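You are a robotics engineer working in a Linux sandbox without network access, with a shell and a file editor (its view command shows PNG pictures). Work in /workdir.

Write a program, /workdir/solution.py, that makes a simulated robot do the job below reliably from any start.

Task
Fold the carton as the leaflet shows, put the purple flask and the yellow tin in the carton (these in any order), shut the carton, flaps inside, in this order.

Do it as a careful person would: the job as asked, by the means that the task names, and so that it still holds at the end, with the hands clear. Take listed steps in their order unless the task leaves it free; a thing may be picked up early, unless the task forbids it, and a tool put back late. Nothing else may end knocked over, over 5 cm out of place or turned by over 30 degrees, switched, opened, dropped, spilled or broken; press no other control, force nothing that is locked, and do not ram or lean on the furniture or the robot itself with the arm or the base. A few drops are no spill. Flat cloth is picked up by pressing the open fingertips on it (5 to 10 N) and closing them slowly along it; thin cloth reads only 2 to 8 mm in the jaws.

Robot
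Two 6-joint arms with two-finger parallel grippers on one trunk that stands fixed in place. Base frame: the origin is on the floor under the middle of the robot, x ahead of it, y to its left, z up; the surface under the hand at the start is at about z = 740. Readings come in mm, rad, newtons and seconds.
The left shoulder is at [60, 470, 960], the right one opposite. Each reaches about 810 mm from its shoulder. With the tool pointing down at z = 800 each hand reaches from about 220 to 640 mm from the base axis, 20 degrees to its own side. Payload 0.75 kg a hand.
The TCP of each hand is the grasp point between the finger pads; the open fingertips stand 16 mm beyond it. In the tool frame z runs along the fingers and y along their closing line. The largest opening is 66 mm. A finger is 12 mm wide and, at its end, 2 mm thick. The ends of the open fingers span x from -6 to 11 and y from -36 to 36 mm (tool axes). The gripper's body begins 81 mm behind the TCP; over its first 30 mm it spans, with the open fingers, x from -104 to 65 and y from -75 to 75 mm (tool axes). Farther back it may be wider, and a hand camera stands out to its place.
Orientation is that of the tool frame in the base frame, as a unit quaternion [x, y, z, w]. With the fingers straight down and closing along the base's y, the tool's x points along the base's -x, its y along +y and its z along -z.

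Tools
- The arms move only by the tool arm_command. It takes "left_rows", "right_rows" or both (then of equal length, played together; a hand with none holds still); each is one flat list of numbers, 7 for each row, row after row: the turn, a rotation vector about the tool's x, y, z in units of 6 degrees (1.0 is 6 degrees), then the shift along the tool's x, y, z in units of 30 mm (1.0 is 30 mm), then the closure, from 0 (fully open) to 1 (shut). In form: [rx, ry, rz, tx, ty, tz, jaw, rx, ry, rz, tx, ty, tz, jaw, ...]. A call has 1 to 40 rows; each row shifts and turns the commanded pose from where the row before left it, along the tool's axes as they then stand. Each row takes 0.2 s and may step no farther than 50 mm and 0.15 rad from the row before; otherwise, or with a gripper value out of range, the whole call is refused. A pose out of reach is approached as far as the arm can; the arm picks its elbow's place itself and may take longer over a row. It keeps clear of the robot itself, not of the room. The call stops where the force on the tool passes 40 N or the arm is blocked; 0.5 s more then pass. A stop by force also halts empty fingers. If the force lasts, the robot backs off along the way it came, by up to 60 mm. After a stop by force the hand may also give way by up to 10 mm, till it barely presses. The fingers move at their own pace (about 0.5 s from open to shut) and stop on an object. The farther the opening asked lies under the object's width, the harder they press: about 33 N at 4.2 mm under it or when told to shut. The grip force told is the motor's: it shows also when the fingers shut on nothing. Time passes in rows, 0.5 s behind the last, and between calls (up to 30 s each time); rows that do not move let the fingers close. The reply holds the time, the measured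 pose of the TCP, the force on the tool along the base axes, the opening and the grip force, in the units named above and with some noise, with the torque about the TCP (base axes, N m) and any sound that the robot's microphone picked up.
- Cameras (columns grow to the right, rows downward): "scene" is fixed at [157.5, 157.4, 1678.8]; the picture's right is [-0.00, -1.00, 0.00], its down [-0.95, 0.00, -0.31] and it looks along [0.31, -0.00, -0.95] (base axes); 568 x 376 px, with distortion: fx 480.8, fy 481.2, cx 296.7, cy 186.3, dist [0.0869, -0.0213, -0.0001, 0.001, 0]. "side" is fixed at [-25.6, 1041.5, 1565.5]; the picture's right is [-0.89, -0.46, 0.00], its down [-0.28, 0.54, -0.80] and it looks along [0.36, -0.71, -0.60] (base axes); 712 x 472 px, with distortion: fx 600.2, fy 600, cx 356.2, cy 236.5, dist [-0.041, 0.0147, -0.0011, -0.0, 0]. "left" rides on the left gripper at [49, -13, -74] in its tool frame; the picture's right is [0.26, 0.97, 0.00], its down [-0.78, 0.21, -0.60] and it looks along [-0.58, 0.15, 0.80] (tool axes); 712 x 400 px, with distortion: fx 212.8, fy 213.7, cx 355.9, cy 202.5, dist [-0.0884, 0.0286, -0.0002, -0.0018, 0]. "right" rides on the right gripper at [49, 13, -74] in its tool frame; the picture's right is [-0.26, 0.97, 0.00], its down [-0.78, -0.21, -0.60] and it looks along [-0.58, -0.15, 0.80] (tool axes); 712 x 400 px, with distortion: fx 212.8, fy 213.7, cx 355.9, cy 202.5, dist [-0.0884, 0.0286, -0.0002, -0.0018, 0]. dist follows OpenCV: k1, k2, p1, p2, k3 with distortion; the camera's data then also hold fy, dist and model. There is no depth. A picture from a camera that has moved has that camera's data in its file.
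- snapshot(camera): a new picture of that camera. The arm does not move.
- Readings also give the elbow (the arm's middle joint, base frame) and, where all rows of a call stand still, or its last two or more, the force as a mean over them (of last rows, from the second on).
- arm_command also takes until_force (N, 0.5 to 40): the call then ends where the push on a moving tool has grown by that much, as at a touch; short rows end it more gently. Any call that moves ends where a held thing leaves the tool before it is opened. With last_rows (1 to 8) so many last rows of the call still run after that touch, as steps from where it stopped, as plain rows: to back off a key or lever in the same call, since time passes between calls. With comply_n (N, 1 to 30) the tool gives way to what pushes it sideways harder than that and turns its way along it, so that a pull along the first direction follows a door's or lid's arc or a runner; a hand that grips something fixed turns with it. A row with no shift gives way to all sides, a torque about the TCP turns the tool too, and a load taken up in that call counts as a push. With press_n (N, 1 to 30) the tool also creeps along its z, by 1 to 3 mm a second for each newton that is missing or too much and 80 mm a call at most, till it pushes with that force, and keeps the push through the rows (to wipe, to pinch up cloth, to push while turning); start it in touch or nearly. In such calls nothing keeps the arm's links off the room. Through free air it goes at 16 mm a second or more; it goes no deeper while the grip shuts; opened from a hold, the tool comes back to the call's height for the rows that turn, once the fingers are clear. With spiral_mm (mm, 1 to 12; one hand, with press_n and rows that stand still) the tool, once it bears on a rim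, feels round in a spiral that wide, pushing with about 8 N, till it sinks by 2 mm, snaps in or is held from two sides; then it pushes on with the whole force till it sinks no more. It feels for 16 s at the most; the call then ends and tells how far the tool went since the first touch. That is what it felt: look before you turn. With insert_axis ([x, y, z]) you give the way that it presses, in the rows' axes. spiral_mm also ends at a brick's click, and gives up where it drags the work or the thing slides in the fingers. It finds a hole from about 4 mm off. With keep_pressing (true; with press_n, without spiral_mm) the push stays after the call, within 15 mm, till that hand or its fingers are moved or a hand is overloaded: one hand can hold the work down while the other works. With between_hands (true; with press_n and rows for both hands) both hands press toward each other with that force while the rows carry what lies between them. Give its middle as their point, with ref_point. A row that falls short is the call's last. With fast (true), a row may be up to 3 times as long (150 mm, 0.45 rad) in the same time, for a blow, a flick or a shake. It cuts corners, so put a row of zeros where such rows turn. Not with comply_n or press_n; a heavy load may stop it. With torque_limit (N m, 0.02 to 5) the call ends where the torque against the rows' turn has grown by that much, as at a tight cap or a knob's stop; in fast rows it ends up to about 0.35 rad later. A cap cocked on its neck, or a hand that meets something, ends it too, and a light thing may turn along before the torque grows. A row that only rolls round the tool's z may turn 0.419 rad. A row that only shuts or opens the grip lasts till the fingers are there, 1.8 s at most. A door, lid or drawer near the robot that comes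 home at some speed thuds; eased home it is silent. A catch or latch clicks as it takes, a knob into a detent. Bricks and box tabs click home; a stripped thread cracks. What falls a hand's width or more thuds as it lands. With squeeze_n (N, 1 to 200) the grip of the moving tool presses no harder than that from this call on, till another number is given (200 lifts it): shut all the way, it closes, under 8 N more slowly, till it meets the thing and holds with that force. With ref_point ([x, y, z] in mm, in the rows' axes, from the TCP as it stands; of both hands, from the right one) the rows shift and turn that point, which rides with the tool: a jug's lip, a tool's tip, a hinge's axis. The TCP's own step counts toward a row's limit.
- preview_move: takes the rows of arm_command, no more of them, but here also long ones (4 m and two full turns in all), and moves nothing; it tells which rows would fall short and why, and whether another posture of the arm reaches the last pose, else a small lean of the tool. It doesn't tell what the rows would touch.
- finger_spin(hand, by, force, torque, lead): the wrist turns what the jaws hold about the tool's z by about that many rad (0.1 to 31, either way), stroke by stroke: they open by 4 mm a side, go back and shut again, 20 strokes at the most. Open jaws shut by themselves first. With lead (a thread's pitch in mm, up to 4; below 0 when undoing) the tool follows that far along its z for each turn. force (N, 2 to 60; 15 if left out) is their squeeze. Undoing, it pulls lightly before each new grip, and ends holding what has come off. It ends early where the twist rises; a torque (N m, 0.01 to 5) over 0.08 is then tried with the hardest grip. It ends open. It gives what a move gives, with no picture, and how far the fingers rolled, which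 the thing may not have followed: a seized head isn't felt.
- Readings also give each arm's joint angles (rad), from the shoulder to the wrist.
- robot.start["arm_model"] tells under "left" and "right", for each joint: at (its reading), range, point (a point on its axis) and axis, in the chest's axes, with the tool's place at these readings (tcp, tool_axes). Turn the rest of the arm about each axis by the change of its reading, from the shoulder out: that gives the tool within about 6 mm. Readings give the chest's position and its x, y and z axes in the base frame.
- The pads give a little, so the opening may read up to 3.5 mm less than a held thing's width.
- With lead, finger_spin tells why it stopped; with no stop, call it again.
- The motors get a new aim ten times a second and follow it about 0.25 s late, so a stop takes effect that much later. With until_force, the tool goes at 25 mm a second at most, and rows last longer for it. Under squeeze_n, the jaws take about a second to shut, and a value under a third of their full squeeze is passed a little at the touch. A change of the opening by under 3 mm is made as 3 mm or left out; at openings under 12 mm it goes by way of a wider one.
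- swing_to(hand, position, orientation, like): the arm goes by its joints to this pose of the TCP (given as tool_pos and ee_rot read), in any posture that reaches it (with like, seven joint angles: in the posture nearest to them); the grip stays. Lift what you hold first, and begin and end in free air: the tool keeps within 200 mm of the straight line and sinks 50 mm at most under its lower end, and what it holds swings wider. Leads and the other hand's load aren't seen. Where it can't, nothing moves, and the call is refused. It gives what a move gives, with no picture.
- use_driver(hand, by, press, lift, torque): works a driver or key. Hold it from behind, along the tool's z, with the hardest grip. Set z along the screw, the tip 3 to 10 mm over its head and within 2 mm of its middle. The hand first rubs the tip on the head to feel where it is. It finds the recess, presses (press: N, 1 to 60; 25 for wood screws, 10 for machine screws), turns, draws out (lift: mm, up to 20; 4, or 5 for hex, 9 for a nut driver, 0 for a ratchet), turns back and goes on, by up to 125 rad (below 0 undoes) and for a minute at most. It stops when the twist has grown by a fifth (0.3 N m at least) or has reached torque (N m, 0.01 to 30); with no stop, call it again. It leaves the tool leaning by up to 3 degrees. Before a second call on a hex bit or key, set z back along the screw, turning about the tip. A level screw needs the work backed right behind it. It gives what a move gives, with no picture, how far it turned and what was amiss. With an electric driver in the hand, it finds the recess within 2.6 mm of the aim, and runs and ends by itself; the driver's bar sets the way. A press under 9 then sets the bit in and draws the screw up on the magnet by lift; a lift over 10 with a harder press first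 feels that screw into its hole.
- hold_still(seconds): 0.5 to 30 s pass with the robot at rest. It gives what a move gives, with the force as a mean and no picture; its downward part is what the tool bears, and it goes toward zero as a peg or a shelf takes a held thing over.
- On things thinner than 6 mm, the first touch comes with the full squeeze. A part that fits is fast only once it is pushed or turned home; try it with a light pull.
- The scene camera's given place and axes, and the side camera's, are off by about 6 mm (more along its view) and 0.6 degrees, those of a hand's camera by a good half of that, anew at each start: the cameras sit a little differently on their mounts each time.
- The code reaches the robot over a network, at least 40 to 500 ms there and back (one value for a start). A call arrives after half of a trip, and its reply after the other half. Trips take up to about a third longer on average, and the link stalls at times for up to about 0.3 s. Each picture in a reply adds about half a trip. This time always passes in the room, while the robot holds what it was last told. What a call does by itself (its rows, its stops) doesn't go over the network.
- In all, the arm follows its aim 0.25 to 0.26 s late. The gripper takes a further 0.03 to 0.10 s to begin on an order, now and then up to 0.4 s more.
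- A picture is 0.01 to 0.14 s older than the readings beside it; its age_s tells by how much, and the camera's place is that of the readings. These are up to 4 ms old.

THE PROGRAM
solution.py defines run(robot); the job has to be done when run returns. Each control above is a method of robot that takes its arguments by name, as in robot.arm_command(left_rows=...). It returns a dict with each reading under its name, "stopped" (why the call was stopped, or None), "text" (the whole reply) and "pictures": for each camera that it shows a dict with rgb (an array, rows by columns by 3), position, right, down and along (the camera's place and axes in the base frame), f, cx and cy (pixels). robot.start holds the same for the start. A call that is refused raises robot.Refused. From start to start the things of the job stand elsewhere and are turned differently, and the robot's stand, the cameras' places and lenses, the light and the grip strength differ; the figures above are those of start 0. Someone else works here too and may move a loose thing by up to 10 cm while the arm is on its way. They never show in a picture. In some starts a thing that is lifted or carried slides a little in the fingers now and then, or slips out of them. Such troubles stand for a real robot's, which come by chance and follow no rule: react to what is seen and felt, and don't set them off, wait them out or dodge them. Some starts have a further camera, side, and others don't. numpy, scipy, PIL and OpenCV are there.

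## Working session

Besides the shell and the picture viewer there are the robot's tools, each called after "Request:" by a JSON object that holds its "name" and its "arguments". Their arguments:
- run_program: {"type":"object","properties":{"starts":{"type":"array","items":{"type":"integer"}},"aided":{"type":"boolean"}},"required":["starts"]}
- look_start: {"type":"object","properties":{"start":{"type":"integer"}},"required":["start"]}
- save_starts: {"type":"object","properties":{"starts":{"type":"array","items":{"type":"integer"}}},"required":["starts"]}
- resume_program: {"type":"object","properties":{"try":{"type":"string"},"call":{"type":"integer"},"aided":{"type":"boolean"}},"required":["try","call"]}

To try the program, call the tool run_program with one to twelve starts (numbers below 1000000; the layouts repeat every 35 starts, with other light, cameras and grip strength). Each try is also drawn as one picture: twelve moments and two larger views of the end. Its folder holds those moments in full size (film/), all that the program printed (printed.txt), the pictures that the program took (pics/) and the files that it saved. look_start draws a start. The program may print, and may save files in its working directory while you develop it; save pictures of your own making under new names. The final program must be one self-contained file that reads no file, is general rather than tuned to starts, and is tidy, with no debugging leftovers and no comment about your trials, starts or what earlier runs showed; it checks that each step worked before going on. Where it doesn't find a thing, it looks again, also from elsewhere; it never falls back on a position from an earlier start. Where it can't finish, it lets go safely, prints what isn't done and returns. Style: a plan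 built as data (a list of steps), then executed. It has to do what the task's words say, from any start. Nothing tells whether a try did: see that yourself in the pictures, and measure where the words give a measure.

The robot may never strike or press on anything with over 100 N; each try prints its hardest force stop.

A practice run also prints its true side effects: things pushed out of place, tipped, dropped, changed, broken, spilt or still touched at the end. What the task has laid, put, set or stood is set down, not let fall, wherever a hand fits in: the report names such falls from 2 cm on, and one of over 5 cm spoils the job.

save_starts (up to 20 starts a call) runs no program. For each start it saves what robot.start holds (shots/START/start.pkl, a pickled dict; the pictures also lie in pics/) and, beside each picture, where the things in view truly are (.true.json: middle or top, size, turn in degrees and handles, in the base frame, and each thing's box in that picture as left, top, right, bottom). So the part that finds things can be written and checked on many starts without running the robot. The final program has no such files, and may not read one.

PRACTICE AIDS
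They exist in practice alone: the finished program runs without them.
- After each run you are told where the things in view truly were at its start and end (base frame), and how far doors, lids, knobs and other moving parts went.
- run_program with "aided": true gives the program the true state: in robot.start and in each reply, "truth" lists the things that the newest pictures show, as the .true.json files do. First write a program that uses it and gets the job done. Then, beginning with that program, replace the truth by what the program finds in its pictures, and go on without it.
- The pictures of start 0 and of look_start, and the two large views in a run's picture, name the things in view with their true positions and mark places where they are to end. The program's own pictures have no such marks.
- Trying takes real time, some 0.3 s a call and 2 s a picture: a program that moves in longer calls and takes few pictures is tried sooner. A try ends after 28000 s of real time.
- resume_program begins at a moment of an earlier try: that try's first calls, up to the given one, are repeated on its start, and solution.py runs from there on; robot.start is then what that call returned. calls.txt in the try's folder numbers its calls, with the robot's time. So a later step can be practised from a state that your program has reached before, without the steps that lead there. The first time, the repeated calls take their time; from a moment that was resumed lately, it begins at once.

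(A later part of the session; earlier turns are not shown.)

```bash
cd /workdir; cat src/8_plan.py; cat src/6_hands.py
```

```text
# ---------------------------------------------------------------- the plan

# The carton is slid to a step's station before its action, and the outcome is looked at after it.
Step = namedtuple('Step', 'name action arguments station outcome', defaults=((), None, None))

# The least angles at which creases must rest, and from where they are seen: over a spot, the camera on a side.
Outcome = namedtuple('Outcome', 'least spot camera', defaults=(None,))

PLAN = [
    Step('find the blank, the tin and the flask', Job.survey),
    Step('calibrate the hands and cameras', Job.calibrate),
    Step('make room for folding', Job.make_room, (FOR_FAR_SIDE, FOR_EARS, FOR_FRONT, FOR_LID)),
    Step('fold up the far side', Job.fold_side, ('far',), FOR_FAR_SIDE, Outcome({'far side': 75}, (0, 0))),
    Step('fold up the near side', Job.fold_side, ('near',), FOR_EARS, Outcome({'near side': 75}, (0, 0))),
    Step('turn in the back ears', Job.fold_ears, ('back',), FOR_EARS,
         Outcome({'far back ear': 75, 'near back ear': 75}, (0, 71))),
    Step('turn in the front ears', Job.fold_ears, ('front',), FOR_EARS,
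         Outcome({'far front ear': 75, 'near front ear': 75}, (0, -71))),
    Step('bend the inner wall', Job.curl_front, (), FOR_FRONT, Outcome({'top': 45}, (0, -110), -X)),
    Step('raise the front wall and roll it over the ears', Job.close_front, (), None, Outcome({'front': 78}, (0, -60), -X)),
    Step('lock the tabs', Job.lock_front),
    Step('make room for the lid', Job.make_room, (FOR_LID,)),
    Step("fold the lid's far wing", Job.fold_wing, ('far',), FOR_LID, Outcome({'far wing': 86}, (0, 190))),
    Step("fold the lid's near wing", Job.fold_wing, ('near',), FOR_LID, Outcome({'near wing': 86}, (0, 190))),
    Step("fold the lid's flap", Job.fold_flap, (), FOR_LID, Outcome({'flap': 38}, (0, 230), -X)),
    Step('loosen the back crease', Job.loosen_back, (), FOR_LID, Outcome({'back': 12}, (0, 120), -X)),
    Step('put the yellow tin in the carton', Job.stow, ('yellow tin',)),
    Step('put the purple flask in the carton', Job.stow, ('purple flask',)),
    Step('shut the carton, flaps inside', Job.shut, (), None,
         Outcome({'lid': 85, 'flap': 55, 'far wing': 40, 'near wing': 40}, (0, -20))),
]
TRIES = 5


def attempt(job, step):
    """Does a step and checks it; after trouble it frees the hands, looks at the work anew and tries again."""
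    for tried in range(TRIES):
        try:
            job.eyes.confirmed = tried > 0
            if tried:
                job.let_go()
                job.find(job.eyes.carton)
            if not (tried and step.outcome) or job.shortfall(step.outcome):
                if step.station:
                    job.slide(step.station)
                step.action(job, *step.arguments)
                shortfall = step.outcome and job.shortfall(step.outcome)
                expect(not shortfall, shortfall)
            job.rig.play()
            return True
        except (Trouble, job.rig.robot.Refused) as trouble:
            print(f'Trouble with "{step.name}": {trouble}')
    return False


def run(robot):
    job = Job(robot)
    for done, step in enumerate(PLAN):
        if not attempt(job, step):
            attempt(job, Step('let go', Job.let_go))
            print('Not done:', '; '.join(step.name for step in PLAN[done:]))
            return
    print('The carton is folded, filled and shut.')


# ---------------------------------------------------------------- what the hands can do

class Crease(namedtuple('Crease', 'name point out width stiff', defaults=(4.5,))):
    """A point of a crease and the panel beyond it; stiff is the push at its edge per 100 degrees."""

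    def axes(self, angle):
        return self.out * cos(angle) + Z * sin(angle), Z * cos(angle) - self.out * sin(angle)

    def outside(self, angle, reach):
        """The point of the panel's outer face that far from the crease."""
        along, across = self.axes(angle)
        return self.point + Z * HALF + along * reach - across * HALF


class Hands:
    """Moves that the job's steps are made of."""

    def __init__(self, robot):
        self.rig = Rig(robot)
        self.eyes = Eyes(self.rig)
        self.left, self.right = self.rig.arms
        self.angles = self.eyes.carton.angles

    @property
    def frame(self):
        return self.eyes.carton.frame

    def other(self, arm):
        return self.right if arm is self.left else self.left

    def nearer(self, P):
        return self.left if P[1] > 0 else self.right

    def rise(self, arm, height):
        if arm.wrench.any():
            arm.to(force=[0, 0, 0])
        P = arm.wish()
        if P[2] < TABLE + height - 5:
            arm.to(np.r_[P[:2], TABLE + height], step=15)

    def park(self, *arms):
        """Takes the hands, one after the other, up and out to their own sides."""
        for arm in arms:
            P = np.array([330, arm.side * 470, TABLE + 230])
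            if np.linalg.norm(arm.wish() - P) > 30:
                self.rig.align()
                self.rise(arm, 120)
                arm.swing(P, attitude(X, 0, -X))
        self.rig.align()

    def views(self):
        """Views of the whole work place, for as long as they are asked for: the fixed cameras', then the hands'."""
        self.park(*self.rig.arms)
        for camera in self.eyes.twists:
            yield self.eyes.fixed_view(camera)
        for x in (330, 440):
            for arm in self.rig.arms:
                arm.swing(np.array([x, arm.side * 90, TABLE + 230]), attitude(X, 18, -X))
                arm.wait(2)
                view = self.eyes.hand_view(arm)
                self.park(arm)
                yield view

    def find(self, *things):
        for view in self.views():
            things = [thing for thing in things if not self.eyes.spot(view, thing)]
            if not things:
                return view
        raise Trouble(f'the {things[0].name} is not to be seen')

    def hover(self, spot, camera=None):
        """Brings the nearer hand's camera over a spot of the carton, the other hand being parked."""
        arm = self.nearer(self.frame(*spot, 0))
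        camera = arm.side * Y if camera is None else camera
        self.rig.align()
        self.rise(arm, 120)
        arm.swing(self.frame(*spot, 135), self.frame.R @ attitude(-camera, 10, camera))
        arm.wait(2)
        return arm

    def inspect(self, names, spot, camera=None):
        """Looks how far these creases are bent; the hands must be off the carton."""
        self.park(self.other(self.nearer(self.frame(*spot, 0))))
        arm = self.hover(spot, camera)
        view = self.eyes.look(arm, *names)
        self.park(arm)
        return [self.eyes.measure(view, name) for name in names]

    def hold(self, arm, spot, tilt=45, gap=OPENING, press=20):
        """Presses both fingertips on the carton, coming from the arm's own side."""
        R = attitude(-arm.side * Y, tilt, arm.side * Y)
        arm.swing(self.frame(*spot, 110), rot(Z, np.clip(self.frame.yaw, -6, 6)) @ R, [8, 0, 16], gap)
        arm.to(self.frame(*spot, 50))
        arm.wait(2)
        self.eyes.look(arm)
        arm.to(self.frame(*spot, 15), rot(Z, np.clip(self.frame.yaw, -6, 6)) @ R)
        arm.to(self.frame(*spot, THICK), step=4)
        arm.to(force=-press * Z)
        self.rig.align()

    def prise(self, arm, c, camera, peak, firmly):
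        """Lifts a flat panel a little: one finger pins the card, the other squeezes the edge and the hand rolls."""
        f, out = self.frame, self.frame.R @ c.out
        edge, squeeze = f(c.outside(0, c.width)), min(2.45 * c.stiff, 11)

        def hand(roll, gap, way):
            R = f.R @ attitude(c.out, roll, camera)
            return R, fingertip(R, way, gap), gap

        arm.to(edge + 5 * out + 8 * Z, *hand(-5, OPENING, out))
        arm.to(edge + 5 * out, step=4)
        arm.to(force=-4 * Z)
        arm.to(edge, force=-4 * Z - 4 * out, step=2)
        arm.to(force=-18 * Z - 4 * out)
        for k in range(1, 9):
            arm.to(edge, *hand(-5 + .8 * k, OPENING - 3.2 * k, out))
            arm.wait(2)
            self.rig.play(squeeze_n=squeeze)
            gripped = arm.opening > arm.gap + 2.5
            if gripped:
                break
        if gripped:
            pin, lead = c.outside(0, c.width - arm.opening) + Z * THICK, .8 * k - 2.8
            arm.clench = arm.opening - (14 if firmly else 10)
            for angle in np.linspace(0, peak, math.ceil(peak / 6) + 1):
                v = c.outside(angle, c.width) - pin
                roll = math.degrees(math.atan2(v[2], v @ c.out)) + .4 * (angle == 0) + lead
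                arm.to(f(pin), *hand(roll, np.linalg.norm(v), -out), force=-20 * Z - min(peak, squeeze - 3) * out, rows=2)
            arm.wait(min(peak // 2, 10))
            self.rig.play(squeeze_n=squeeze + 3 * firmly)
            gripped = arm.opening > arm.clench + 1.5
            arm.clench = arm.opening - 1.5
            arm.to(force=-13 * Z - 4 * out)
        arm.clench = OPENING
        arm.to(gap=min(arm.opening + 3, OPENING), force=-6 * Z, rows=4)
        arm.to(gap=OPENING, rows=4)
        arm.to(edge + 5 * out + (4 + c.width * sin(peak)) * Z, force=[0, 0, 0], tip=hand(0, OPENING, out)[1])
        self.rig.play()
        arm.to(edge + 6 * out + 25 * Z, *hand(-5, OPENING, out))
        arm.wait(2)
        self.rig.play(squeeze_n=200)
        return gripped

    def lift_edge(self, arm, c, camera, peaks=(30,) * 4):
        """Comes to a panel's edge and sees to it that a fingertip fits under it.

        A narrow panel is eased first with a small lift, which gives the finger a deeper bite for the full one.
        """
        R = self.frame.R @ attitude(c.out, -5, camera)
        arm.swing(self.frame(c.outside(0, c.width + 6) + 100 * Z), R, fingertip(R, self.frame.R @ c.out))
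        arm.to(self.frame(c.outside(0, c.width + 6) + 25 * Z))
        arm.wait(2)
        if self.angles[c.name] > 8 and self.eyes.measure(self.eyes.look(arm, c.name), c.name) > 20:
            return
        self.angles[c.name] = 0
        for peak in peaks:
            self.eyes.look(arm)
            if self.prise(arm, c, camera, peak, firmly=peak > peaks[0]) and peak == max(peaks):
                self.angles[c.name] = 12
                self.eyes.look(arm)
                return
        raise Trouble(f'the edge of the {c.name} does not come up')

    def sweep(self, arm, c, hand, first, last):
        """Carries a raised panel from one angle to another with a fingertip that comes from under its edge."""
        f, most = self.frame, c.width / 2 - 6
        for angle in np.linspace(first, last, int(abs(last - first) / 7) + 2):
            along, across = c.axes(angle)
            depth = np.interp(angle, [45, 80], [min(c.outside(first, c.width)[2], most), most])
            P = c.outside(angle, c.width) - depth * (Z + c.out * .17 if angle < 80 else along)
            force = c.stiff * angle / 100 * across - np.interp(angle, [10, 40, 75], [5, 4, 0]) * along
            arm.to(f(P), *hand(angle), force=f.R @ force * (last > first), step=6, rows=6 if angle == first < last else 1)

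    def overbend(self, arm, c, hand, peak):
        """Bends a raised panel so far past its place, and so long, that it springs back to that place."""
        f, holder, first = self.frame, self.other(arm), min(self.angles[c.name], 60)
        peak += 8 * (first > 30)
        holder.to(force=-20 * Z + 3 * f.R @ c.out)
        arm.to(f(c.outside(0, c.width + 6) + 8 * Z), *hand(first))
        arm.to(f(c.outside(0, c.width + 4) + Z), step=2)
        self.sweep(arm, c, hand, first, peak)
        self.rig.pause(5)
        self.sweep(arm, c, hand, peak, .55 * peak)
        arm.to(arm.wish() + f.R @ c.out * 6)
        self.rise(arm, 70)
        holder.to(force=-20 * Z)
        self.angles[c.name] = .63 * (peak - 12)
        self.rig.play()

    def open_hand(self, c, camera):
        """For sweep: the outer of the open fingers pushes, the other one stands over the carton."""
        def hand(angle):
            R = self.frame.R @ rot(np.cross(camera, Z), np.interp(angle, [15, 70], [0, 15])) @ attitude(-c.out, 6, camera)
            return R, fingertip(R, self.frame.R @ c.out), OPENING
        return hand

    def shut_hand(self, arm, c, camera):
        """For sweep: the shut fingers push from outside. The hand is first turned that way."""
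        def hand(angle):
            R = self.frame.R @ attitude(-c.out, np.interp(angle, [30, 100], [30, 40]), camera)
            return R, TIP, 0
        arm.to(self.frame(c.outside(0, c.width + 12) + 45 * Z))
        arm.swing(self.frame(c.outside(0, c.width + 12) + 40 * Z), *hand(0))
        return hand

    def turn_ear(self, arm, s, peak):
        """Bends the ear at this arm's end of a side wall (s: 1 for the far one); the other finger backs that wall."""
        t = arm.side

        def pose(angle, wide=0, backed=False):
            R = self.frame.R @ rot(Y, 6 * (s < 0)) @ attitude(-t * Y, 18, -t * Y)
            pivot = np.array([s * np.interp(angle, [90, 130], [86, 82]), t * 71, 22])
            along, across = t * Y * cos(angle) - s * X * sin(angle), -t * Y * sin(angle) - s * X * cos(angle)
            P = pivot + along * (34 - .105 * angle) - across * 7.4 + s * X * (2.5 + wide)
            gap = np.interp(angle, [112, 140], [94, 82.4]) - s * P[0] if angle > 90 else 20 + angle / 9
            gap = 81.5 - s * P[0] if backed else gap
            return self.frame(P), R, fingertip(R, -s * self.frame.R[:, 0], gap), gap

        _, *hand = pose(0, 12)
        arm.swing(self.frame(55 * s, 105 * t, 95), *hand)
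        arm.wait(2)
        self.eyes.look(arm)
        arm.to(pose(0, 12)[0] + 40 * Z)
        arm.to(*pose(0, 12), step=12)
        for angle in np.linspace(0, peak, 16):
            arm.to(*pose(angle))
        self.rig.pause(5)
        for angle in (140, 128, 116, 105, 95, 85, 75):
            arm.to(*pose(angle, backed=True), rows=2)
        self.rise(arm, 80)
```

```bash
cd /workdir; cat src/1_base.py src/2_things.py src/4_arm.py
```

```text
"""Folds a mailer carton, puts the purple flask and the yellow tin in it and shuts it.

Lengths are in mm, forces in N and angles in degrees, but for the joints' (rad). In the carton's own frame the
origin lies under the middle of its floor, Y points to the lid and X across, away from the robot.
"""
import copy
import math
import re
from collections import namedtuple

import cv2
import numpy as np
from scipy.optimize import least_squares
from scipy.spatial.transform import Rotation as Rot

X, Y, Z = np.eye(3)
TABLE = 740.0


class Trouble(Exception):
    """A step did not go as it should."""


def expect(condition, complaint):
    if not condition:
        raise Trouble(complaint)


# ---------------------------------------------------------------- geometry

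def sin(angle):
    return np.sin(np.radians(angle))


def cos(angle):
    return np.cos(np.radians(angle))


def unit(v):
    return np.asarray(v, float) / np.linalg.norm(v)


def spun(vector):
    return cv2.Rodrigues(np.asarray(vector, float))[0]


def rot(axis, angle):
    return spun(unit(axis) * math.radians(angle))


def rotvec(R):
    return Rot.from_matrix(R).as_rotvec()


def squared_up(R):
    u, _, vt = np.linalg.svd(R)
    return u @ vt


def wrapped(angle):
    return (angle + 180) % 360 - 180


class Frame:
    """A place and heading on the table; called with points of its own, it gives them in the base frame."""

    def __init__(self, x, y, yaw=0.0):
        self.x, self.y, self.yaw = x, y, wrapped(yaw)
        self.origin, self.R = np.array([x, y, TABLE]), rot(Z, yaw)

    def __call__(self, *P):
        return self.origin + np.array(P[0] if len(P) == 1 else P, float) @ self.R.T

    def local(self, P):
        return (P - self.origin) @ self.R

    def moved(self, dx, dy, dyaw=0.0):
        return Frame(self.x + dx, self.y + dy, self.yaw + dyaw)

    def toward(self, other, share):
        return self.moved(*share * np.array([other.x - self.x, other.y - self.y, wrapped(other.yaw - self.yaw)]))

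    def off(self, other):
        return math.hypot(other.x - self.x, other.y - self.y), abs(wrapped(other.yaw - self.yaw))


# ---------------------------------------------------------------- the things' shapes

THICK = 2.8
HALF = THICK / 2

# An upright prism, hinged on its parent at a crease through point, from which it extends along way.
Part = namedtuple('Part', 'outline parent point way low high', defaults=(None, None, None, 0.0, THICK))


def mirrored(*half):
    return list(half) + [(-x, y) for x, y in reversed(half)]


def blank():
    parts = {
        'base': Part(mirrored((81.5, -74), (81.5, 74))),
        'front': Part(mirrored((81.5, -112), (81.5, -74)), 'base', -74 * Y, -Y),
        'top': Part(mirrored((79, -119), (79, -112)), 'front', -112 * Y, -Y),
        'inner': Part(mirrored((28, -154), (29, -157.5), (61, -157.5), (62, -154), (76, -154), (78.5, -119)),
                      'top', -119 * Y, -Y),
        'back': Part(mirrored((81.5, 74), (81.5, 112)), 'base', 74 * Y, Y),
        'lid': Part(mirrored((77, 112), (77, 250)), 'back', 112 * Y, Y),
        'flap': Part(mirrored((73, 250), (61, 280)), 'lid', 250 * Y, Y),
    }
    for s, where in ((1, 'far'), (-1, 'near')):
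        def flipped(*points):
            return [(s * x, y) for x, y in points]
        side = where + ' side'
        parts[side] = Part(flipped((81.5, -71), (119.5, -71), (119.5, 71), (81.5, 71)), 'base', 81.5 * s * X, s * X)
        parts[where + ' front ear'] = Part(
            flipped((84.5, -118.5), (107.5, -118.5), (118, -99), (118, -71), (84.5, -71)), side, -71 * Y, -Y)
        parts[where + ' back ear'] = Part(
            flipped((84.5, 117), (107.5, 117), (118, 98), (118, 71), (84.5, 71)), side, 71 * Y, Y)
        parts[where + ' wing'] = Part(
            flipped((77, 119), (85, 122.5), (92, 129), (99, 139), (106.5, 153), (106.5, 231), (77, 244)),
            'lid', 77 * s * X, s * X)
    return parts


FLASK = {'body': Part(mirrored((18, -31), (21, -28), (21, 27), (17, 31)), high=26),
         'cap': Part(mirrored((9, 31), (9, 56)), low=6, high=20)}
TIN = {'body': Part([(26.5 * cos(a), 26.5 * sin(a)) for a in range(0, 360, 15)], high=26)}


class Thing:
    """Hinged prisms with a place on the table, their outlines kept as close-set points."""

    def __init__(self, name, parts):
        self.name, self.parts = name, parts
        self.frame, self.angles = None, dict.fromkeys(parts, 0.0)
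        rows = []
        for k, part in enumerate(parts.values()):
            corners = np.array(part.outline, float)
            for a, b in zip(corners, np.roll(corners, -1, 0)):
                n = max(1, round(np.linalg.norm(b - a) / 4))
                rows += [(k, i > 0 or n == 1, *a + (b - a) * i / n, *unit(b - a), part.low, part.high) for i in range(n)]
        rows = np.array(rows)
        self.owner, self.plain = rows[:, 0].astype(int), rows[:, 1] > 0
        self.flat = np.array([rows[:, [2, 3, 6]], rows[:, [2, 3, 7]], np.c_[rows[:, 2:4] + rows[:, 4:6], rows[:, 6]]])

    def borne_by(self, *names):
        """Tells for each point whether it moves with one of these hinges."""
        names = set(names)
        for name, part in self.parts.items():
            if part.parent in names:
                names.add(name)
        return np.array([name in names for name in self.parts])[self.owner]

    def shape(self, angles=None):
        """The points of the lower faces, of the upper faces and a step along the outline, in the thing's frame."""
        angles, placed = {**self.angles, **(angles or {})}, {}
        for name, part in self.parts.items():
            R, t = placed.get(part.parent, (np.eye(3), np.zeros(3)))
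            if part.parent:
                T = spun(math.radians(angles[name]) * np.array([part.way[1], -part.way[0], 0]))
                pivot = part.point + HALF * Z
                R, t = R @ T, t + R @ (pivot - T @ pivot)
            placed[name] = R, t
        R, t = (np.array(v)[self.owner] for v in zip(*placed.values()))
        return np.einsum('nij,knj->kni', R, self.flat) + t

    def draw(self, uv, size, chosen=None):
        """The mask of the parts whose lower and upper outlines lie at these pixels."""
        mask = np.zeros(size, np.uint8)
        for k, part in enumerate(self.parts.values()):
            own = self.owner == k
            if chosen is None or chosen[own][0]:
                for s in np.linspace(0, 1, 2 + int((part.high - part.low) / 6)):
                    outline = np.clip(uv[0, own] * (1 - s) + uv[1, own] * s, -3000, 3000)
                    cv2.fillPoly(mask, [np.round(outline * 8).astype(np.int32)], 1, shift=3)
        return mask


# ---------------------------------------------------------------- the arms

HANDS = ('left', 'right')
JOINTS = [0, 1, 3, 4, 5, 6]
OPENING = 66.0
TIP = np.array([2.5, 0, 16])
FINGER = np.array([(x, y, z) for z, xs, ys in ((16, (-3, 8), (0, 2)), (-50, (-15, 22), (-3, 38)), (-75, (-25, 22), (-5, 45)))
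                   for x in xs for y in ys], float)

# Per joint: stiffness (N m/rad), sag under the arm's weight (rad/N m), the friction's dead band (rad, and rad/N m),
# the give that the readings miss (rad/N m) and the load's share in turning the friction round.
STIFF = np.array([150, 265, 240, 55, 90, 15.])
SAG = np.array([0, 2.4, 1.5, 5, 2, 0]) / 1000
BAND = np.array([3, 8, 4, 3, 4.6, 3.8]) / 1000
BAND_LOAD = np.array([0, 1.2, 1, 0, 0, 0]) / 1000
FLEX = np.radians([0, -.025, .06, .1, .05, 0])
GIVE = np.array([1, 1, 1.5, 2, 2, 2]) / 1000


def attitude(toward, tilt, camera):
    """The tool leans by tilt from straight down, its fingers toward one way, its camera on another side."""
    z = unit(toward) * sin(tilt) - Z * cos(tilt)
    x = unit(camera - z * np.dot(camera, z))
    return np.column_stack([x, np.cross(z, x), z])


def fingertip(R, way, gap=OPENING):
    """The inner edge of the end of that finger which lies toward way, in the tool's frame."""
    return TIP + np.sign(R[:, 1] @ way) * gap / 2 * Y


class Chain:
    """An arm's kinematics."""

    def __init__(self, model, chest):
        self.at = np.array(model['at'])[JOINTS]
        self.range = np.array(model['range'])[JOINTS]
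        self.point = np.array(model['point'])[JOINTS] + chest
        self.axis = np.array([unit(model['axis'][j]) for j in JOINTS])
        self.tcp = np.array(model['tcp']) + chest
        self.R = squared_up(np.array(model['tool_axes']).T)

    def forward(self, q):
        """The tool's place and axes, its Jacobian and a point of each joint."""
        R, t, points, axes = np.eye(3), np.zeros(3), np.empty((6, 3)), np.empty((6, 3))
        for j in range(6):
            points[j], axes[j] = R @ self.point[j] + t, R @ self.axis[j]
            R = R @ spun(self.axis[j] * (q[j] - self.at[j]))
            t = points[j] - R @ self.point[j]
        p = R @ self.tcp + t
        return p, R @ self.R, np.vstack([np.cross(axes, p - points).T, axes.T]), points

    def inverse(self, p, R, q):
        scale = np.array([1, 1, 1, 200, 200, 200.])
        for _ in range(60):
            p1, R1, J, _ = self.forward(q)
            miss = np.r_[p - p1, cv2.Rodrigues(R @ R1.T)[0].ravel()] * scale
            if np.linalg.norm(miss) < .02:
                break
            J = J * scale[:, None]
            step = np.linalg.solve(J.T @ J + 20 * np.eye(6), J.T @ miss)
            q = np.clip(q + step / max(1, np.abs(step).max() / .3), *self.range.T)
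        return q, np.linalg.norm(miss)

    def weight(self, q):
        """The torques (N m) that the arm's own weight puts on its joints."""
        _, R, J, points = self.forward(q)
        shoulder, elbow, wrist = points[[1, 2, 4]]
        places = np.array([shoulder, shoulder + .74 * (elbow - shoulder), elbow + .35 * (wrist - elbow),
                           elbow + .84 * (wrist - elbow), wrist + R[:, 2] * 47, wrist + R[:, 2] * 95 - R[:, 0] * 12])
        masses = np.array([0, .8, .79, .32, .41, .75])[:, None]
        moment = np.cumsum((masses * places)[::-1], 0)[::-1] - np.cumsum(masses[::-1], 0)[::-1] * points
        return -9.81e-3 * (J[3] * moment[:, 1] - J[4] * moment[:, 0])


class Arm:
    """Turns wishes for a point of the tool (place, force) into rows, allowing for sag, friction and give."""

    def __init__(self, name, start):
        self.name, self.side = name, 1 if name == 'left' else -1
        self.chain = Chain(start['arm_model'][name], np.array(start['chest position']))
        self.calibrated, self.offset, self.way, self.wrench, self.load = np.zeros((5, 6))
        self.tip, self.gap, self.clench, self.rows = TIP, OPENING, OPENING, []
        (p, R), (eye, axes) = self.read(start), View.given(start['pictures'][name])
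        self.given_mount = self.mount = R.T @ (eye - p), axes @ R
        self.aim, self.sent = self.q, (p, R, 0)

    def read(self, reply):
        p, R = np.array(reply[self.name + '_tool_pos']), Rot.from_quat(reply[self.name + '_ee_rot']).as_matrix()
        self.q = self.chain.inverse(p, R, np.array(reply[self.name + '_joint angles'])[JOINTS])[0]
        self.opening = reply[self.name + '_opening']
        return p, R

    def pose(self, q):
        return self.chain.forward(q + self.offset + FLEX * self.chain.weight(q))[:3]

    def wish(self):
        p, R, _ = self.pose(self.aim)
        return p + R @ self.tip

    def lag(self):
        """From where the tool's point is wished to where it is."""
        p, R, _ = self.pose(self.q)
        return p + R @ self.tip - self.wish()

    def stretch(self, P, R):
        """How far from its shoulder, seen from above, the wrist is when the fingertips are at P."""
        return np.linalg.norm((P - 216 * R[:, 2] - self.chain.point[1])[..., :2], axis=-1)

    def solve(self, p, R, q):
        q, miss = self.chain.inverse(p, R, q + self.offset)
        q = q - self.offset
        return q - FLEX * self.chain.weight(q), miss

    def posture(self, p, R):
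        way = p - 200 * R[:, 2] - self.chain.point[1]
        waist = -self.side * math.atan2(way[1], way[0])
        found = [self.solve(p, R, np.array([waist, .5, 1.5, a, .9, b])) for a in (-.8, .8) for b in (-1.5, 1.5)]
        return min([q for q, miss in found if miss < 1 and q[4] > 0], key=lambda q: abs(q[3]) + .3 * abs(q[5]), default=None)

    def jaw(self):
        return np.clip(1 - min(self.gap, self.clench) / OPENING, 0, 1)

    def row(self, q, gap, wrench):
        _, R, J, _ = self.chain.forward(q)
        g = self.chain.weight(q)
        load = J.T @ np.r_[wrench[:3] / 1000, wrench[3:] + np.cross(R @ self.tip, wrench[:3]) / 1000]
        self.way = np.clip(self.way + (q - self.aim + GIVE * (load - self.load)) / .0007, -1, 1)
        self.aim, self.gap, self.wrench, self.load = q, gap, wrench, load
        p1, R1 = self.chain.forward(q - SAG * g + (BAND + BAND_LOAD * np.abs(g)) * self.way + load / STIFF)[:2]
        p0, R0, _ = self.rows[-1] if self.rows else self.sent
        spin = rotvec(R0.T @ R1)
        n = int(max(np.linalg.norm(spin) / .145, np.linalg.norm(p1 - p0) / 48)) + 1
        self.rows += [(p0 + (p1 - p0) * s, R0 @ spun(spin * s), self.jaw()) for s in np.arange(1, n + 1) / n]

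    def to(self, P=None, R=None, tip=None, gap=None, force=None, twist=0.0, step=20, rows=1):
        """Queues a straight move of the tool's point tip to P, the force on the work changing evenly."""
        p0, R0, _ = self.pose(self.aim)
        tip0, gap0, wrench0 = self.tip, self.gap, self.wrench
        gap = gap0 if gap is None else gap
        if tip is None:
            tip = tip0 * [1, (gap + 1e-6) / (gap0 + 1e-6), 1]
        else:
            tip0 = np.array(tip, float) * [1, (gap0 + 1e-6) / (gap + 1e-6), 1]
        P0 = p0 + R0 @ tip0
        P, R = P0 if P is None else P, R0 if R is None else R
        wrench = wrench0 if force is None else np.r_[force, 0, 0, twist]
        spin = rotvec(R0.T @ R)
        n = math.ceil(max(rows, np.linalg.norm(P - P0) / step, np.linalg.norm(spin) / .08,
                          np.linalg.norm(wrench - wrench0) / 4) - 1e-6)
        for s in np.arange(1, n + 1) / n:
            Rk, self.tip = R0 @ spun(spin * s), tip0 + (tip - tip0) * s
            q, miss = self.solve(P0 + (P - P0) * s - Rk @ self.tip, Rk, self.aim)
            expect(miss < 1, f'the {self.name} hand cannot reach {P.round()}')
            self.row(q, gap0 + (gap - gap0) * s, wrench0 + (wrench - wrench0) * s)

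    def swing(self, P, R, tip=TIP, gap=OPENING):
        """Queues a move through free air along which the joints turn evenly."""
        self.tip = np.array(tip, float)
        q0, q1 = self.aim, self.posture(P - R @ self.tip, R)
        expect(q1 is not None, f'the {self.name} hand cannot reach {P.round()}')
        n = math.ceil(max(1, np.abs((q1 - q0) / [.07, .07, .08, .12, .12, .12]).max()))
        for s in np.arange(1, n + 1) / n:
            self.row(q0 + (q1 - q0) * s, gap, np.zeros(6))

    def wait(self, rows):
        self.rows += [(*(self.rows[-1] if self.rows else self.sent)[:2], self.jaw())] * rows

    def encode(self, rows):
        flat = []
        for p, R, jaw in rows:
            p0, R0, _ = self.sent
            flat += [*np.degrees(rotvec(R0.T @ R)) / 6, *R0.T @ (p - p0) / 30, jaw]
            self.sent = p, R, jaw
        return [float(v) for v in flat]


class Rig:
    """Both arms and the link to the robot."""

    def __init__(self, robot):
        self.robot, self.clicks = robot, 0
        self.arms = [Arm(name, robot.start) for name in HANDS]

    def listen(self, reply):
        self.clicks += len(re.findall(r'\bclick\b', reply['text']))
        return reply

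    def read(self, reply):
        self.listen(reply)
        for arm in self.arms:
            arm.read(reply)

    def command(self, poses):
        """Makes these the poses that the arms' next rows count from; a stop of either arm undoes that for both."""
        for _ in range(3):
            stops = []
            for arm, (p, R, *_) in zip(self.arms, poses):
                arm.sent = p, R, arm.jaw()
                reply = self.robot.swing_to(hand=arm.name, position=p.tolist(), like=np.insert(arm.q, 2, 0).tolist(),
                                            orientation=Rot.from_matrix(R).as_quat().tolist())
                self.read(reply)
                stops.append(reply['stopped'])
            if not any(stops):
                return
        raise Trouble('the arms do not come to rest')

    def anchor(self):
        """Drops what is queued and starts afresh from where the hands are."""
        for arm in self.arms:
            arm.aim, arm.rows = arm.q, []
            arm.way, arm.wrench, arm.load = np.zeros((3, 6))
        self.command([arm.chain.forward(arm.q - SAG * arm.chain.weight(arm.q)) for arm in self.arms])

    def align(self):
        n = max(len(arm.rows) for arm in self.arms)
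        for arm in self.arms:
            arm.wait(n - len(arm.rows))
        return n

    def play(self, carrying=False, **options):
        """Sends the queued rows. Card that gives way in the jaws stops a call; the rest is then sent again."""
        moving = [arm for arm in self.arms if arm.rows]
        n, first, rows = self.align(), 0, {}
        for arm in self.arms:
            rows[arm], arm.rows = arm.rows, []
        while first < n:
            reply = self.robot.arm_command(
                **{arm.name + '_rows': arm.encode(rows[arm][first:first + 40]) for arm in moving}, **options)
            self.read(reply)
            if 'left the tool' in (reply['stopped'] or '') and not carrying:
                first += max(int(re.search(r'row (\d+)', reply['text'])[1]) - 1, 1)
                self.command([rows[arm][first - 1] for arm in self.arms])
            else:
                expect(not reply['stopped'], f"a move was cut short: {reply['stopped']}")
                expect('out of reach' not in reply['text'], 'a move went out of reach')
                first += 40

    def pause(self, seconds):
        self.play()
        self.read(self.robot.hold_still(seconds=seconds))

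    def picture(self, camera):
        self.play()
        return self.listen(self.robot.snapshot(camera=camera))['pictures'][camera]
```

```bash
cd /workdir; cat src/3_vision.py src/5_eyes.py; cat dev/b.sh
```

```text
# ---------------------------------------------------------------- pictures

class Map:
    """A grid over the table; rows run along the base's x, columns along its y."""

    def __init__(self, x, y, pitch):
        self.corner, self.pitch = np.array([x[0], y[0]]), pitch
        self.x, self.y = np.meshgrid(np.arange(*x, pitch), np.arange(*y, pitch), indexing='ij')
        self.size = self.x.shape

    def points(self, height=0.0):
        return np.stack([self.x, self.y, np.full(self.size, TABLE + height)], -1)

    def cells(self, P):
        return ((P[..., :2] - self.corner) / self.pitch)[..., ::-1]

    def cover(self, areas, frame):
        """The cells within any of these rectangles of a frame."""
        x, y, _ = np.moveaxis(frame.local(self.points()), 2, 0)
        return np.any([(x0 <= x) & (x <= x1) & (y0 <= y) & (y <= y1) for x0, x1, y0, y1 in areas], 0)

    def clearance(self, taken):
        """How far each cell is from the taken ones; below zero within them."""
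        outside, inside = (cv2.distanceTransform(mask.astype(np.uint8), cv2.DIST_L2, 5) for mask in (~taken, taken))
        return (outside - inside) * self.pitch


def sample(image, uv):
    uv = np.asarray(uv, np.float32)
    shape, uv = uv.shape[:-1], uv.reshape(-1, uv.shape[-2], 2)
    values = cv2.remap(image.astype(np.float32, copy=False), uv[..., 0], uv[..., 1], cv2.INTER_LINEAR)
    return values.reshape(shape + image.shape[2:])


def grown(mask, cells):
    return cv2.dilate(mask.astype(np.uint8), cv2.getStructuringElement(cv2.MORPH_ELLIPSE, (2 * cells + 1,) * 2))


class View:
    """A picture with its camera (R's rows: right, down, along) and its colours, judged against the table's."""

    def __init__(self, picture, pose=None, fingers=()):
        self.p, self.R = pose or self.given(picture)
        self.focus = np.array([picture['f'], picture.get('fy', picture['f'])])
        self.middle = np.array([picture['cx'], picture['cy']])
        self.dist = np.array(picture.get('dist', np.zeros(5)), float)
        self.rgb = cv2.GaussianBlur(np.asarray(picture['rgb'], np.float32), (0, 0), .7) + 3
        self.size = self.rgb.shape[:2]
        logs = np.log(self.rgb)
        tones = np.dstack([logs[..., 0] - logs[..., 1], logs[..., 2] - logs[..., 1], logs[..., 1]])
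        red, blue, light = np.moveaxis(tones - self.table_tone(tones), 2, 0)
        hidden = np.zeros(self.size, np.uint8)
        for finger in fingers:
            cv2.fillConvexPoly(hidden, cv2.convexHull(self.project(finger).astype(np.int32)), 1)
        light = self.light = np.where((grown(hidden, 12) > 0) & (light < -.35), -9, light)
        glare = (self.rgb[..., 0] > 238) | (self.rgb[..., 0] > 210) & (tones[..., 0] > -.03) & (red > .05)
        brown = (blue < -.03) & (blue > -.3 - red) & (light > -1.2)
        self.table = (red < .12) & (blue > -.3) & (blue < .3 + .2 * light) & (light > -1.2) & ~glare
        self.card, self.bleached = brown & (red > .16), brown & glare
        self.yellow = ~self.table & (blue < -.03 - red) & ((red < .45) | (blue < -1)) & (light > -1.2)
        self.purple = (red + blue > .42) & (blue > .03) & (blue < red + .05) & (abs(light + 3) < 2.8)
        self.pale = ~self.table & ~self.card & (light > -.3)

    @staticmethod
    def given(picture):
        axes = np.array([picture['right'], picture['down'], picture['along']], float)
        return np.array(picture['position'], float), squared_up(axes)

    def table_tone(self, tones):
        """The table and the card make two peaks in redness, a known way apart."""
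        seen = sample(tones, self.project(Map((230, 570), (-130, 340), 4).points())).reshape(-1, 3)
        seen = seen[seen[:, 2] > 4.3]
        trial = np.arange(-.3, .04, .01)
        near = [np.exp(-((seen[:, :1] - trial - lead) / .04) ** 2).sum(0) for lead in (0, .32)]
        best = trial[np.argmax(np.sqrt(near[0]) + .6 * np.sqrt(near[1]))]
        table = seen[abs(seen[:, 0] - best) < .05]
        return np.median(table, 0) if len(table) > 30 else np.array([best if len(seen) > 30 else -.15, -.16, 5])

    def project(self, P, twist=None):
        p, R = (self.p, self.R) if twist is None else self.twisted(twist)
        c = (P - p) @ R.T
        xy = c[..., :2] / np.maximum(c[..., 2:], np.linalg.norm(c[..., :2], axis=-1, keepdims=True) / 3 + 1e-6)
        x, y = xy[..., 0], xy[..., 1]
        k1, k2, p1, p2, k3 = self.dist
        r2 = x * x + y * y
        s = np.minimum(r2, 4.5)
        gain = 1 + s * (k1 + s * (k2 + s * k3))
        return self.middle + self.focus * np.stack([x * gain + 2 * p1 * x * y + p2 * (r2 + 2 * x * x),
                                                    y * gain + 2 * p2 * x * y + p1 * (r2 + 2 * y * y)], -1)

    def twisted(self, twist):
        return self.p + twist[:3], self.R @ spun(twist[3:]).T

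    def placed(self, p, R):
        view = copy.copy(self)
        view.p, view.R = p, R
        return view

    def matter(self, thing):
        """How much each pixel speaks for being part of the thing, from -1 to 1."""
        if thing.name == 'carton':
            return (self.card | self.bleached).astype(np.float32) - self.table
        if thing.name == 'yellow tin':
            votes = np.select([self.yellow, self.table | self.purple, self.card, self.pale], [1, -1, -.7, .8], -.2)
        else:
            votes = np.select([self.purple, self.table, self.yellow, self.card, self.pale], [1, -1, 0, -.9, .7], .1)
        return votes.astype(np.float32)


def search(view, thing, guess, span, turns):
    """The frame within span of the guess whose silhouette best covers the thing's colours, and how well (to 1)."""
    shape = thing.shape()[:2]
    radius = np.linalg.norm(shape[..., :2], axis=-1).max() + 20
    pitch, level = max(1.5, radius / 80), shape[..., 2].mean()
    wide = Map((guess.x - radius - span, guess.x + radius + span), (guess.y - radius - span, guess.y + radius + span), pitch)
    own = Map((guess.x - radius, guess.x + radius), (guess.y - radius, guess.y + radius), pitch)
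    matter = sample(view.matter(thing), view.project(wide.points(level)))
    found = []
    for turn in turns:
        rays = guess.moved(0, 0, turn)(shape) - view.p
        mask = thing.draw(own.cells(view.p + rays * (TABLE + level - view.p[2]) / np.minimum(rays[..., 2:], -5)), own.size)
        rim = grown(mask, 7) - grown(mask, 1)
        stencil = (.6 * mask / max(mask.sum(), 1) - .4 * rim / max(rim.sum(), 1)).astype(np.float32)
        _, score, _, (column, row) = cv2.minMaxLoc(cv2.matchTemplate(matter, stencil, cv2.TM_CCORR))
        found.append((score, guess.moved(row * pitch - span, column * pitch - span, turn)))
    score, frame = max(found, key=lambda pair: pair[0])
    return frame, score


Fit = namedtuple('Fit', 'frame angles twist shift covariance agreed denied')


def fit(view, thing, frame, camera_doubt, frame_doubt, angle_doubts={}, ignored=(), steps=(2, 1, 1, .5)):
    """Draws the thing's silhouette onto its border with the table, by moving camera, thing and hinges.

    Each may move as far as its doubt: a matrix that makes the camera's twist, the others' standard deviations.
    """
    hinges, angles, n = list(angle_doubts), thing.angles, 6
    used = thing.plain & ~thing.borne_by(*ignored)
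    matter = view.matter(thing)
    inside = matter > 0 if thing.name == 'carton' else ~view.table
    layers = np.dstack([inside, view.table, view.rgb]).astype(np.float32)

    def state(x):
        bent = {h: angles[h] + angle_doubts[h] * v for h, v in zip(hinges, x[n + 3:])}
        return frame.moved(*x[n:n + 3] * frame_doubt), {**angles, **bent}, camera_doubt @ x[:n]

    def pixels(x):
        place, bent, twist = state(x)
        return view.project(place(thing.shape(bent)), twist)

    x = np.zeros(n + 3 + len(hinges))
    for step in steps:
        uv = pixels(x)
        face, index, normal = silhouette(view, thing, uv, used)
        if len(index) < 8:
            return Fit(frame, angles, np.zeros(6), np.zeros(6), np.eye(6), 0, 0)
        at = uv[face, index]
        miss, found = border(layers, at, normal, step)
        slopes = np.array([((pixels(x + .01 * d)[face, index] - at) * normal).sum(1) / .01 for d in np.eye(len(x))]).T
        change, noise = np.zeros(len(x)), max(1.5 * step, .7)
        for scale in (6, 3, 1.5, 1, 1):
            weight = found / (1 + ((slopes @ change - miss) / noise / scale) ** 2) / (2 * noise) ** 2
            information = slopes.T * weight @ slopes + np.eye(len(x))
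            change = np.linalg.solve(information, slopes.T @ (weight * miss) - x)
        x += change
    agreed = found & (abs(slopes @ change - miss) < 1.5)
    within, beyond = (sample(np.dstack([matter, view.light]), at + d * normal) for d in (-5, 5))
    denied = (within[:, 0] < -.5) | (beyond[:, 0] > .5) & (abs(within[:, 1] - beyond[:, 1]) < .15)
    denied = len(np.unique(at[denied & ~agreed] // 5, axis=0))
    return Fit(*state(x), x[:6], np.linalg.inv(information)[:6, :6], agreed.sum(), denied)


def silhouette(view, thing, uv, used):
    """The outline points that border on the background: their face, their number and the way out of the thing."""
    along = uv[2] - uv[0]
    across = along[:, ::-1] * [1, -1] / (np.linalg.norm(along, axis=1, keepdims=True) + 1e-9)
    index, normal = np.tile(np.arange(len(across)), 2), np.r_[across, -across]
    face = (((uv[1] - uv[0])[index] * normal).sum(1) > 0).astype(int)
    at, mask = uv[face, index], thing.draw(uv, view.size)
    keep = used[index] & (at > 3).all(1) & (at < np.array(view.size[::-1]) - 4).all(1)
    keep &= sample(mask, at + 2.5 * normal) + sample(mask, at + 5 * normal) < .1
    return face[keep], index[keep], normal[keep]


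def border(layers, at, normal, step, count=11):
    """How far along each normal the thing's colour gives way to the table's, and whether it does."""
    lag = max(1, round(2 / step))
    k = np.arange(-count - lag - 1, count + lag + 2)
    profile = sample(layers, at[:, None] + normal[:, None] * (k * step)[:, None])
    inside, table, rgb = profile[..., 0], profile[..., 1], profile[..., 2:]

    def shifted(values, by):
        return values[:, lag + 1 + by:lag + 2 + by + 2 * count]
    gate = (shifted(inside, -lag) + shifted(inside, -lag - 1) > 1.2) & (shifted(table, lag) + shifted(table, lag + 1) > 1.2)
    rise = np.linalg.norm(shifted(rgb, 1) - shifted(rgb, -1), axis=2)
    turning = .3 + np.maximum(shifted(table, lag // 2 + 1) - shifted(table, -(lag // 2) - 1), 0)
    score = gate * rise * turning * np.exp(-.5 * np.linspace(-1, 1, 2 * count + 1) ** 2)
    best, rows = np.clip(score.argmax(1), 1, 2 * count - 1), np.arange(len(at))
    a, b, c = (rise[rows, best + d] for d in (-1, 0, 1))
    fine = np.clip(.5 * (a - c) / np.minimum(a - 2 * b + c, -1e-6), -1, 1)
    return (best - count + fine) * step, score[rows, best] > 0


def best_angle(view, thing, name, angles):
    """That angle of a hinge at which the parts on it best cover the card's colour and follow the picture's edges."""
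    moving, matter = thing.borne_by(name), view.matter(thing)
    own = thing.plain & (thing.owner == list(thing.parts).index(name))
    others = thing.draw(view.project(thing.frame(thing.shape()[:2])), view.size, ~moving)
    light = np.where(view.light > -9, view.light, np.nan).astype(np.float32)
    scores = []
    for angle in angles:
        uv = view.project(thing.frame(thing.shape({name: angle})))
        covered = (thing.draw(uv, view.size, moving) > others) * matter
        along = uv[2, own] - uv[0, own]
        length = np.linalg.norm(along, axis=1, keepdims=True) + 1e-9
        across = along[:, ::-1] * [1, -1] / length
        rise = [np.nan_to_num(abs(sample(light, at + 1.2 * across) - sample(light, at - 1.2 * across))) for at in uv[:2, own]]
        scores.append(covered.sum() / length.mean() ** 2 / 16 + np.tanh(np.array(rise) / .08).sum() / 2)
    return float(angles[np.argmax(scores)])


# ---------------------------------------------------------------- keeping track of things

SLACK = np.radians([.2, .2, .25, .35, .3, .7])
CORNER = np.array([7.3, OPENING / 2, 16])

# One picture of the flat blank: the joints, and the camera's pose in the carton's frame with its covariance.
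Sighting = namedtuple('Sighting', 'arm q view p R covariance')


def eye_jacobian(arm, q):
    _, R, J = arm.pose(q)
    return np.vstack([J[:3] + np.cross(J[3:].T, R @ arm.mount[0]).T, J[3:]])


def finger_corners(arm, views):
    """Where a corner of each open fingertip lies in this hand's pictures."""
    background, lens = np.max([view.rgb[..., 1] for view in views], 0), views[0].placed(*arm.given_mount)
    found = []
    for mirror in ([1, 1, 1], [1, -1, 1]):
        corner, *edges = lens.project((CORNER + [[0, 0, 0], [-5, 0, 0], [1, 1.5, -5]]) * mirror)
        uv = corner + np.dstack(np.meshgrid(*[np.arange(-32, 32, .25)] * 2))
        patch = sample(background, uv)
        _, labels, stats, _ = cv2.connectedComponentsWithStats((patch < np.percentile(patch, [2, 70]).mean()).astype(np.uint8))
        finger = uv[labels == 1 + stats[1:, cv2.CC_STAT_AREA].argmax()]
        found.append(finger[(finger @ sum(unit(corner - edge) for edge in edges)).argmax()])
    return np.array(found)


def calibrate(arms, sightings, guess):
    """Finds the joints' offsets, the cameras' mounts and the blank's place that best explain the sightings."""
    doubt = np.r_[np.tile(np.r_[np.radians([1.2, .8, .8, 2.5, 1.2, 2.5]), [3.5] * 3, [.006] * 3], 2), 15, 15, 1.5]
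    views = {arm: [s.view for s in sightings if s.arm is arm] for arm in arms}
    corners = {arm: finger_corners(arm, views[arm]) for arm in arms}
    bent, weights = [s.q + FLEX * s.arm.chain.weight(s.q) for s in sightings], []
    for s in sightings:
        J = eye_jacobian(s.arm, s.q) * SLACK * .6
        weights.append(np.linalg.inv(np.linalg.cholesky(.3 * s.covariance + J @ J.T + np.diag([.2] * 3 + [.001] * 3) ** 2)))

    def adopt(z):
        x = z * doubt
        for arm, own in zip(arms, x[:24].reshape(2, 12)):
            arm.calibrated = arm.offset = own[:6]
            arm.mount = arm.given_mount[0] + own[6:9], spun(own[9:]) @ arm.given_mount[1]
        return guess.moved(*x[24:])

    def misses(z):
        frame, parts = adopt(z), [z]
        for s, q, weight in zip(sightings, bent, weights):
            p, R = s.arm.chain.forward(q + s.arm.offset)[:2]
            turn = cv2.Rodrigues(R @ s.arm.mount[1].T @ s.R @ frame.R.T)[0].ravel()
            parts.append(weight @ np.r_[p + R @ s.arm.mount[0] - frame(s.p), turn])
        for arm in arms:
            seen = views[arm][0].placed(*arm.mount).project(CORNER * [[1, 1, 1], [1, -1, 1]])
            parts.append((seen - corners[arm]).ravel() / .6)
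        return np.concatenate(parts)

    best = least_squares(misses, np.zeros(len(doubt)), loss='soft_l1', f_scale=2)
    expect(np.median(abs(best.fun)) < 1.5, 'the pictures of the blank do not agree')
    return adopt(best.x)


class Eyes:
    """Knows where the carton and the things for it are, how far its creases are bent and where the table is free."""

    def __init__(self, rig):
        self.rig, self.confirmed = rig, False
        self.twists = {camera: np.zeros(6) for camera in ('scene', 'side') if camera in rig.robot.start['pictures']}
        self.carton, self.tin, self.flask = Thing('carton', blank()), Thing('yellow tin', TIN), Thing('purple flask', FLASK)
        self.room = Map((150, 750), (-500, 560), 4)
        self.free = np.zeros(self.room.size, bool)

    def fixed_view(self, camera):
        view = View(self.rig.picture(camera))
        return view.placed(*view.twisted(self.twists[camera]))

    def hand_view(self, arm):
        picture = self.rig.picture(arm.name)
        eye, axes = View.given(picture)
        R = axes.T @ arm.given_mount[1]
        arm.q, arm.offset = arm.chain.inverse(eye - R @ arm.given_mount[0], R, arm.q)[0], arm.calibrated
        expect(np.linalg.norm(arm.lag()) < 20, f'the {arm.name} hand has not come to its place')
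        p, R, _ = arm.pose(arm.q)
        fingers = [p + ((FINGER + arm.opening / 2 * Y) * [1, s, 1]) @ R.T for s in (1, -1)]
        return View(picture, (p + R @ arm.mount[0], arm.mount[1] @ R.T), fingers)

    def spot(self, view, thing, guess=Frame(450, 0), span=300):
        """Looks for a thing within span of the guess and tells whether it is there."""
        turns, fine = ([0], [0]) if thing is self.tin else (range(0, 360, 6), range(-5, 6))
        if thing is self.carton and thing.frame:
            turns = thing.frame.yaw - guess.yaw + np.arange(-72, 73, 6)
        frame, score = search(view, thing, search(view, thing, guess, span, turns)[0], 8, fine)
        if score > .5:
            thing.frame = frame
            if thing is self.carton:
                self.follow(view, np.zeros((6, 6)), steps=(1, 1, .5, .5))
        return score > .5

    def sight(self, arm):
        """Takes the camera's pose from a picture of the flat blank, if that shows it well."""
        view, doubt = self.hand_view(arm), np.diag([15] * 3 + [.07] * 3)
        frame = search(view, self.carton, self.carton.frame, 40, range(-8, 9, 2))[0]
        found = fit(view, self.carton, frame, doubt, np.zeros(3), steps=(6, 6, 4, 3, 2, 1, 1, .5, .5))
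        if found.agreed > 50 and found.denied < .1 * found.agreed:
            p, R = view.twisted(found.twist)
            return Sighting(arm, arm.q, view, frame.local(p), R @ frame.R, doubt @ found.covariance @ doubt)

    def follow(self, view, camera_doubt, unsure=(), steps=(4, 3, 2, 1, 1, .5)):
        """Brings the carton's place up to date from a view; gives the fit, or None if the view does not show it."""
        bent = {name: 3 for name, angle in self.carton.angles.items() if angle and name not in unsure}
        found = fit(view, self.carton, self.carton.frame, camera_doubt, np.array([4, 4, 1.5]), bent, unsure, steps)
        if found.agreed > 15 and found.denied < .3 * found.agreed and found.frame.off(self.carton.frame)[0] < 12:
            self.carton.frame = found.frame
            return found

    def look(self, arm, *unsure):
        """Finds the carton with a hand's camera, and so also where that hand is; gives the view.

        A view that shows too little of it is passed over only where other cameras have confirmed its place.
        """
        view = self.hand_view(arm)
        found = self.follow(view, eye_jacobian(arm, arm.q) * SLACK, unsure)
        if not found:
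            expect(self.confirmed, f'the {arm.name} camera does not show the carton')
            return view
        arm.offset = arm.calibrated + found.shift * SLACK
        return view.placed(*view.twisted(found.twist))

    def measure(self, view, name):
        """Finds how far a crease is bent."""
        self.carton.angles[name] = best_angle(view, self.carton, name, np.arange(0, 97 if name == 'lid' else 136, 1.5))
        return self.carton.angles[name]

    def chart(self, view):
        """Adds the bare table that this view shows to the free room, with what the job's own things cover."""
        bare = view.table.copy()
        for thing in (self.carton, self.tin, self.flask):
            bare |= grown(thing.draw(view.project(thing.frame(thing.shape()[:2])), view.size), 5) > 0
        seen = sample(bare, view.project(self.room.points())) > .5
        self.free |= grown(1 - grown(seen, 1), 1) == 0
#!/bin/bash
# dev build: b.sh [LAST] [TRUE_ANGLES] [RESUME] [extra.py]
cd /workdir; { cat src/[1-9]_*.py; echo "LAST, TRUE_ANGLES, RESUME = ${1:-99}, ${2:-False}, ${3:-None}"; cat dev/kit.py $4; } > solution.py; python3 -m py_compile solution.py
```

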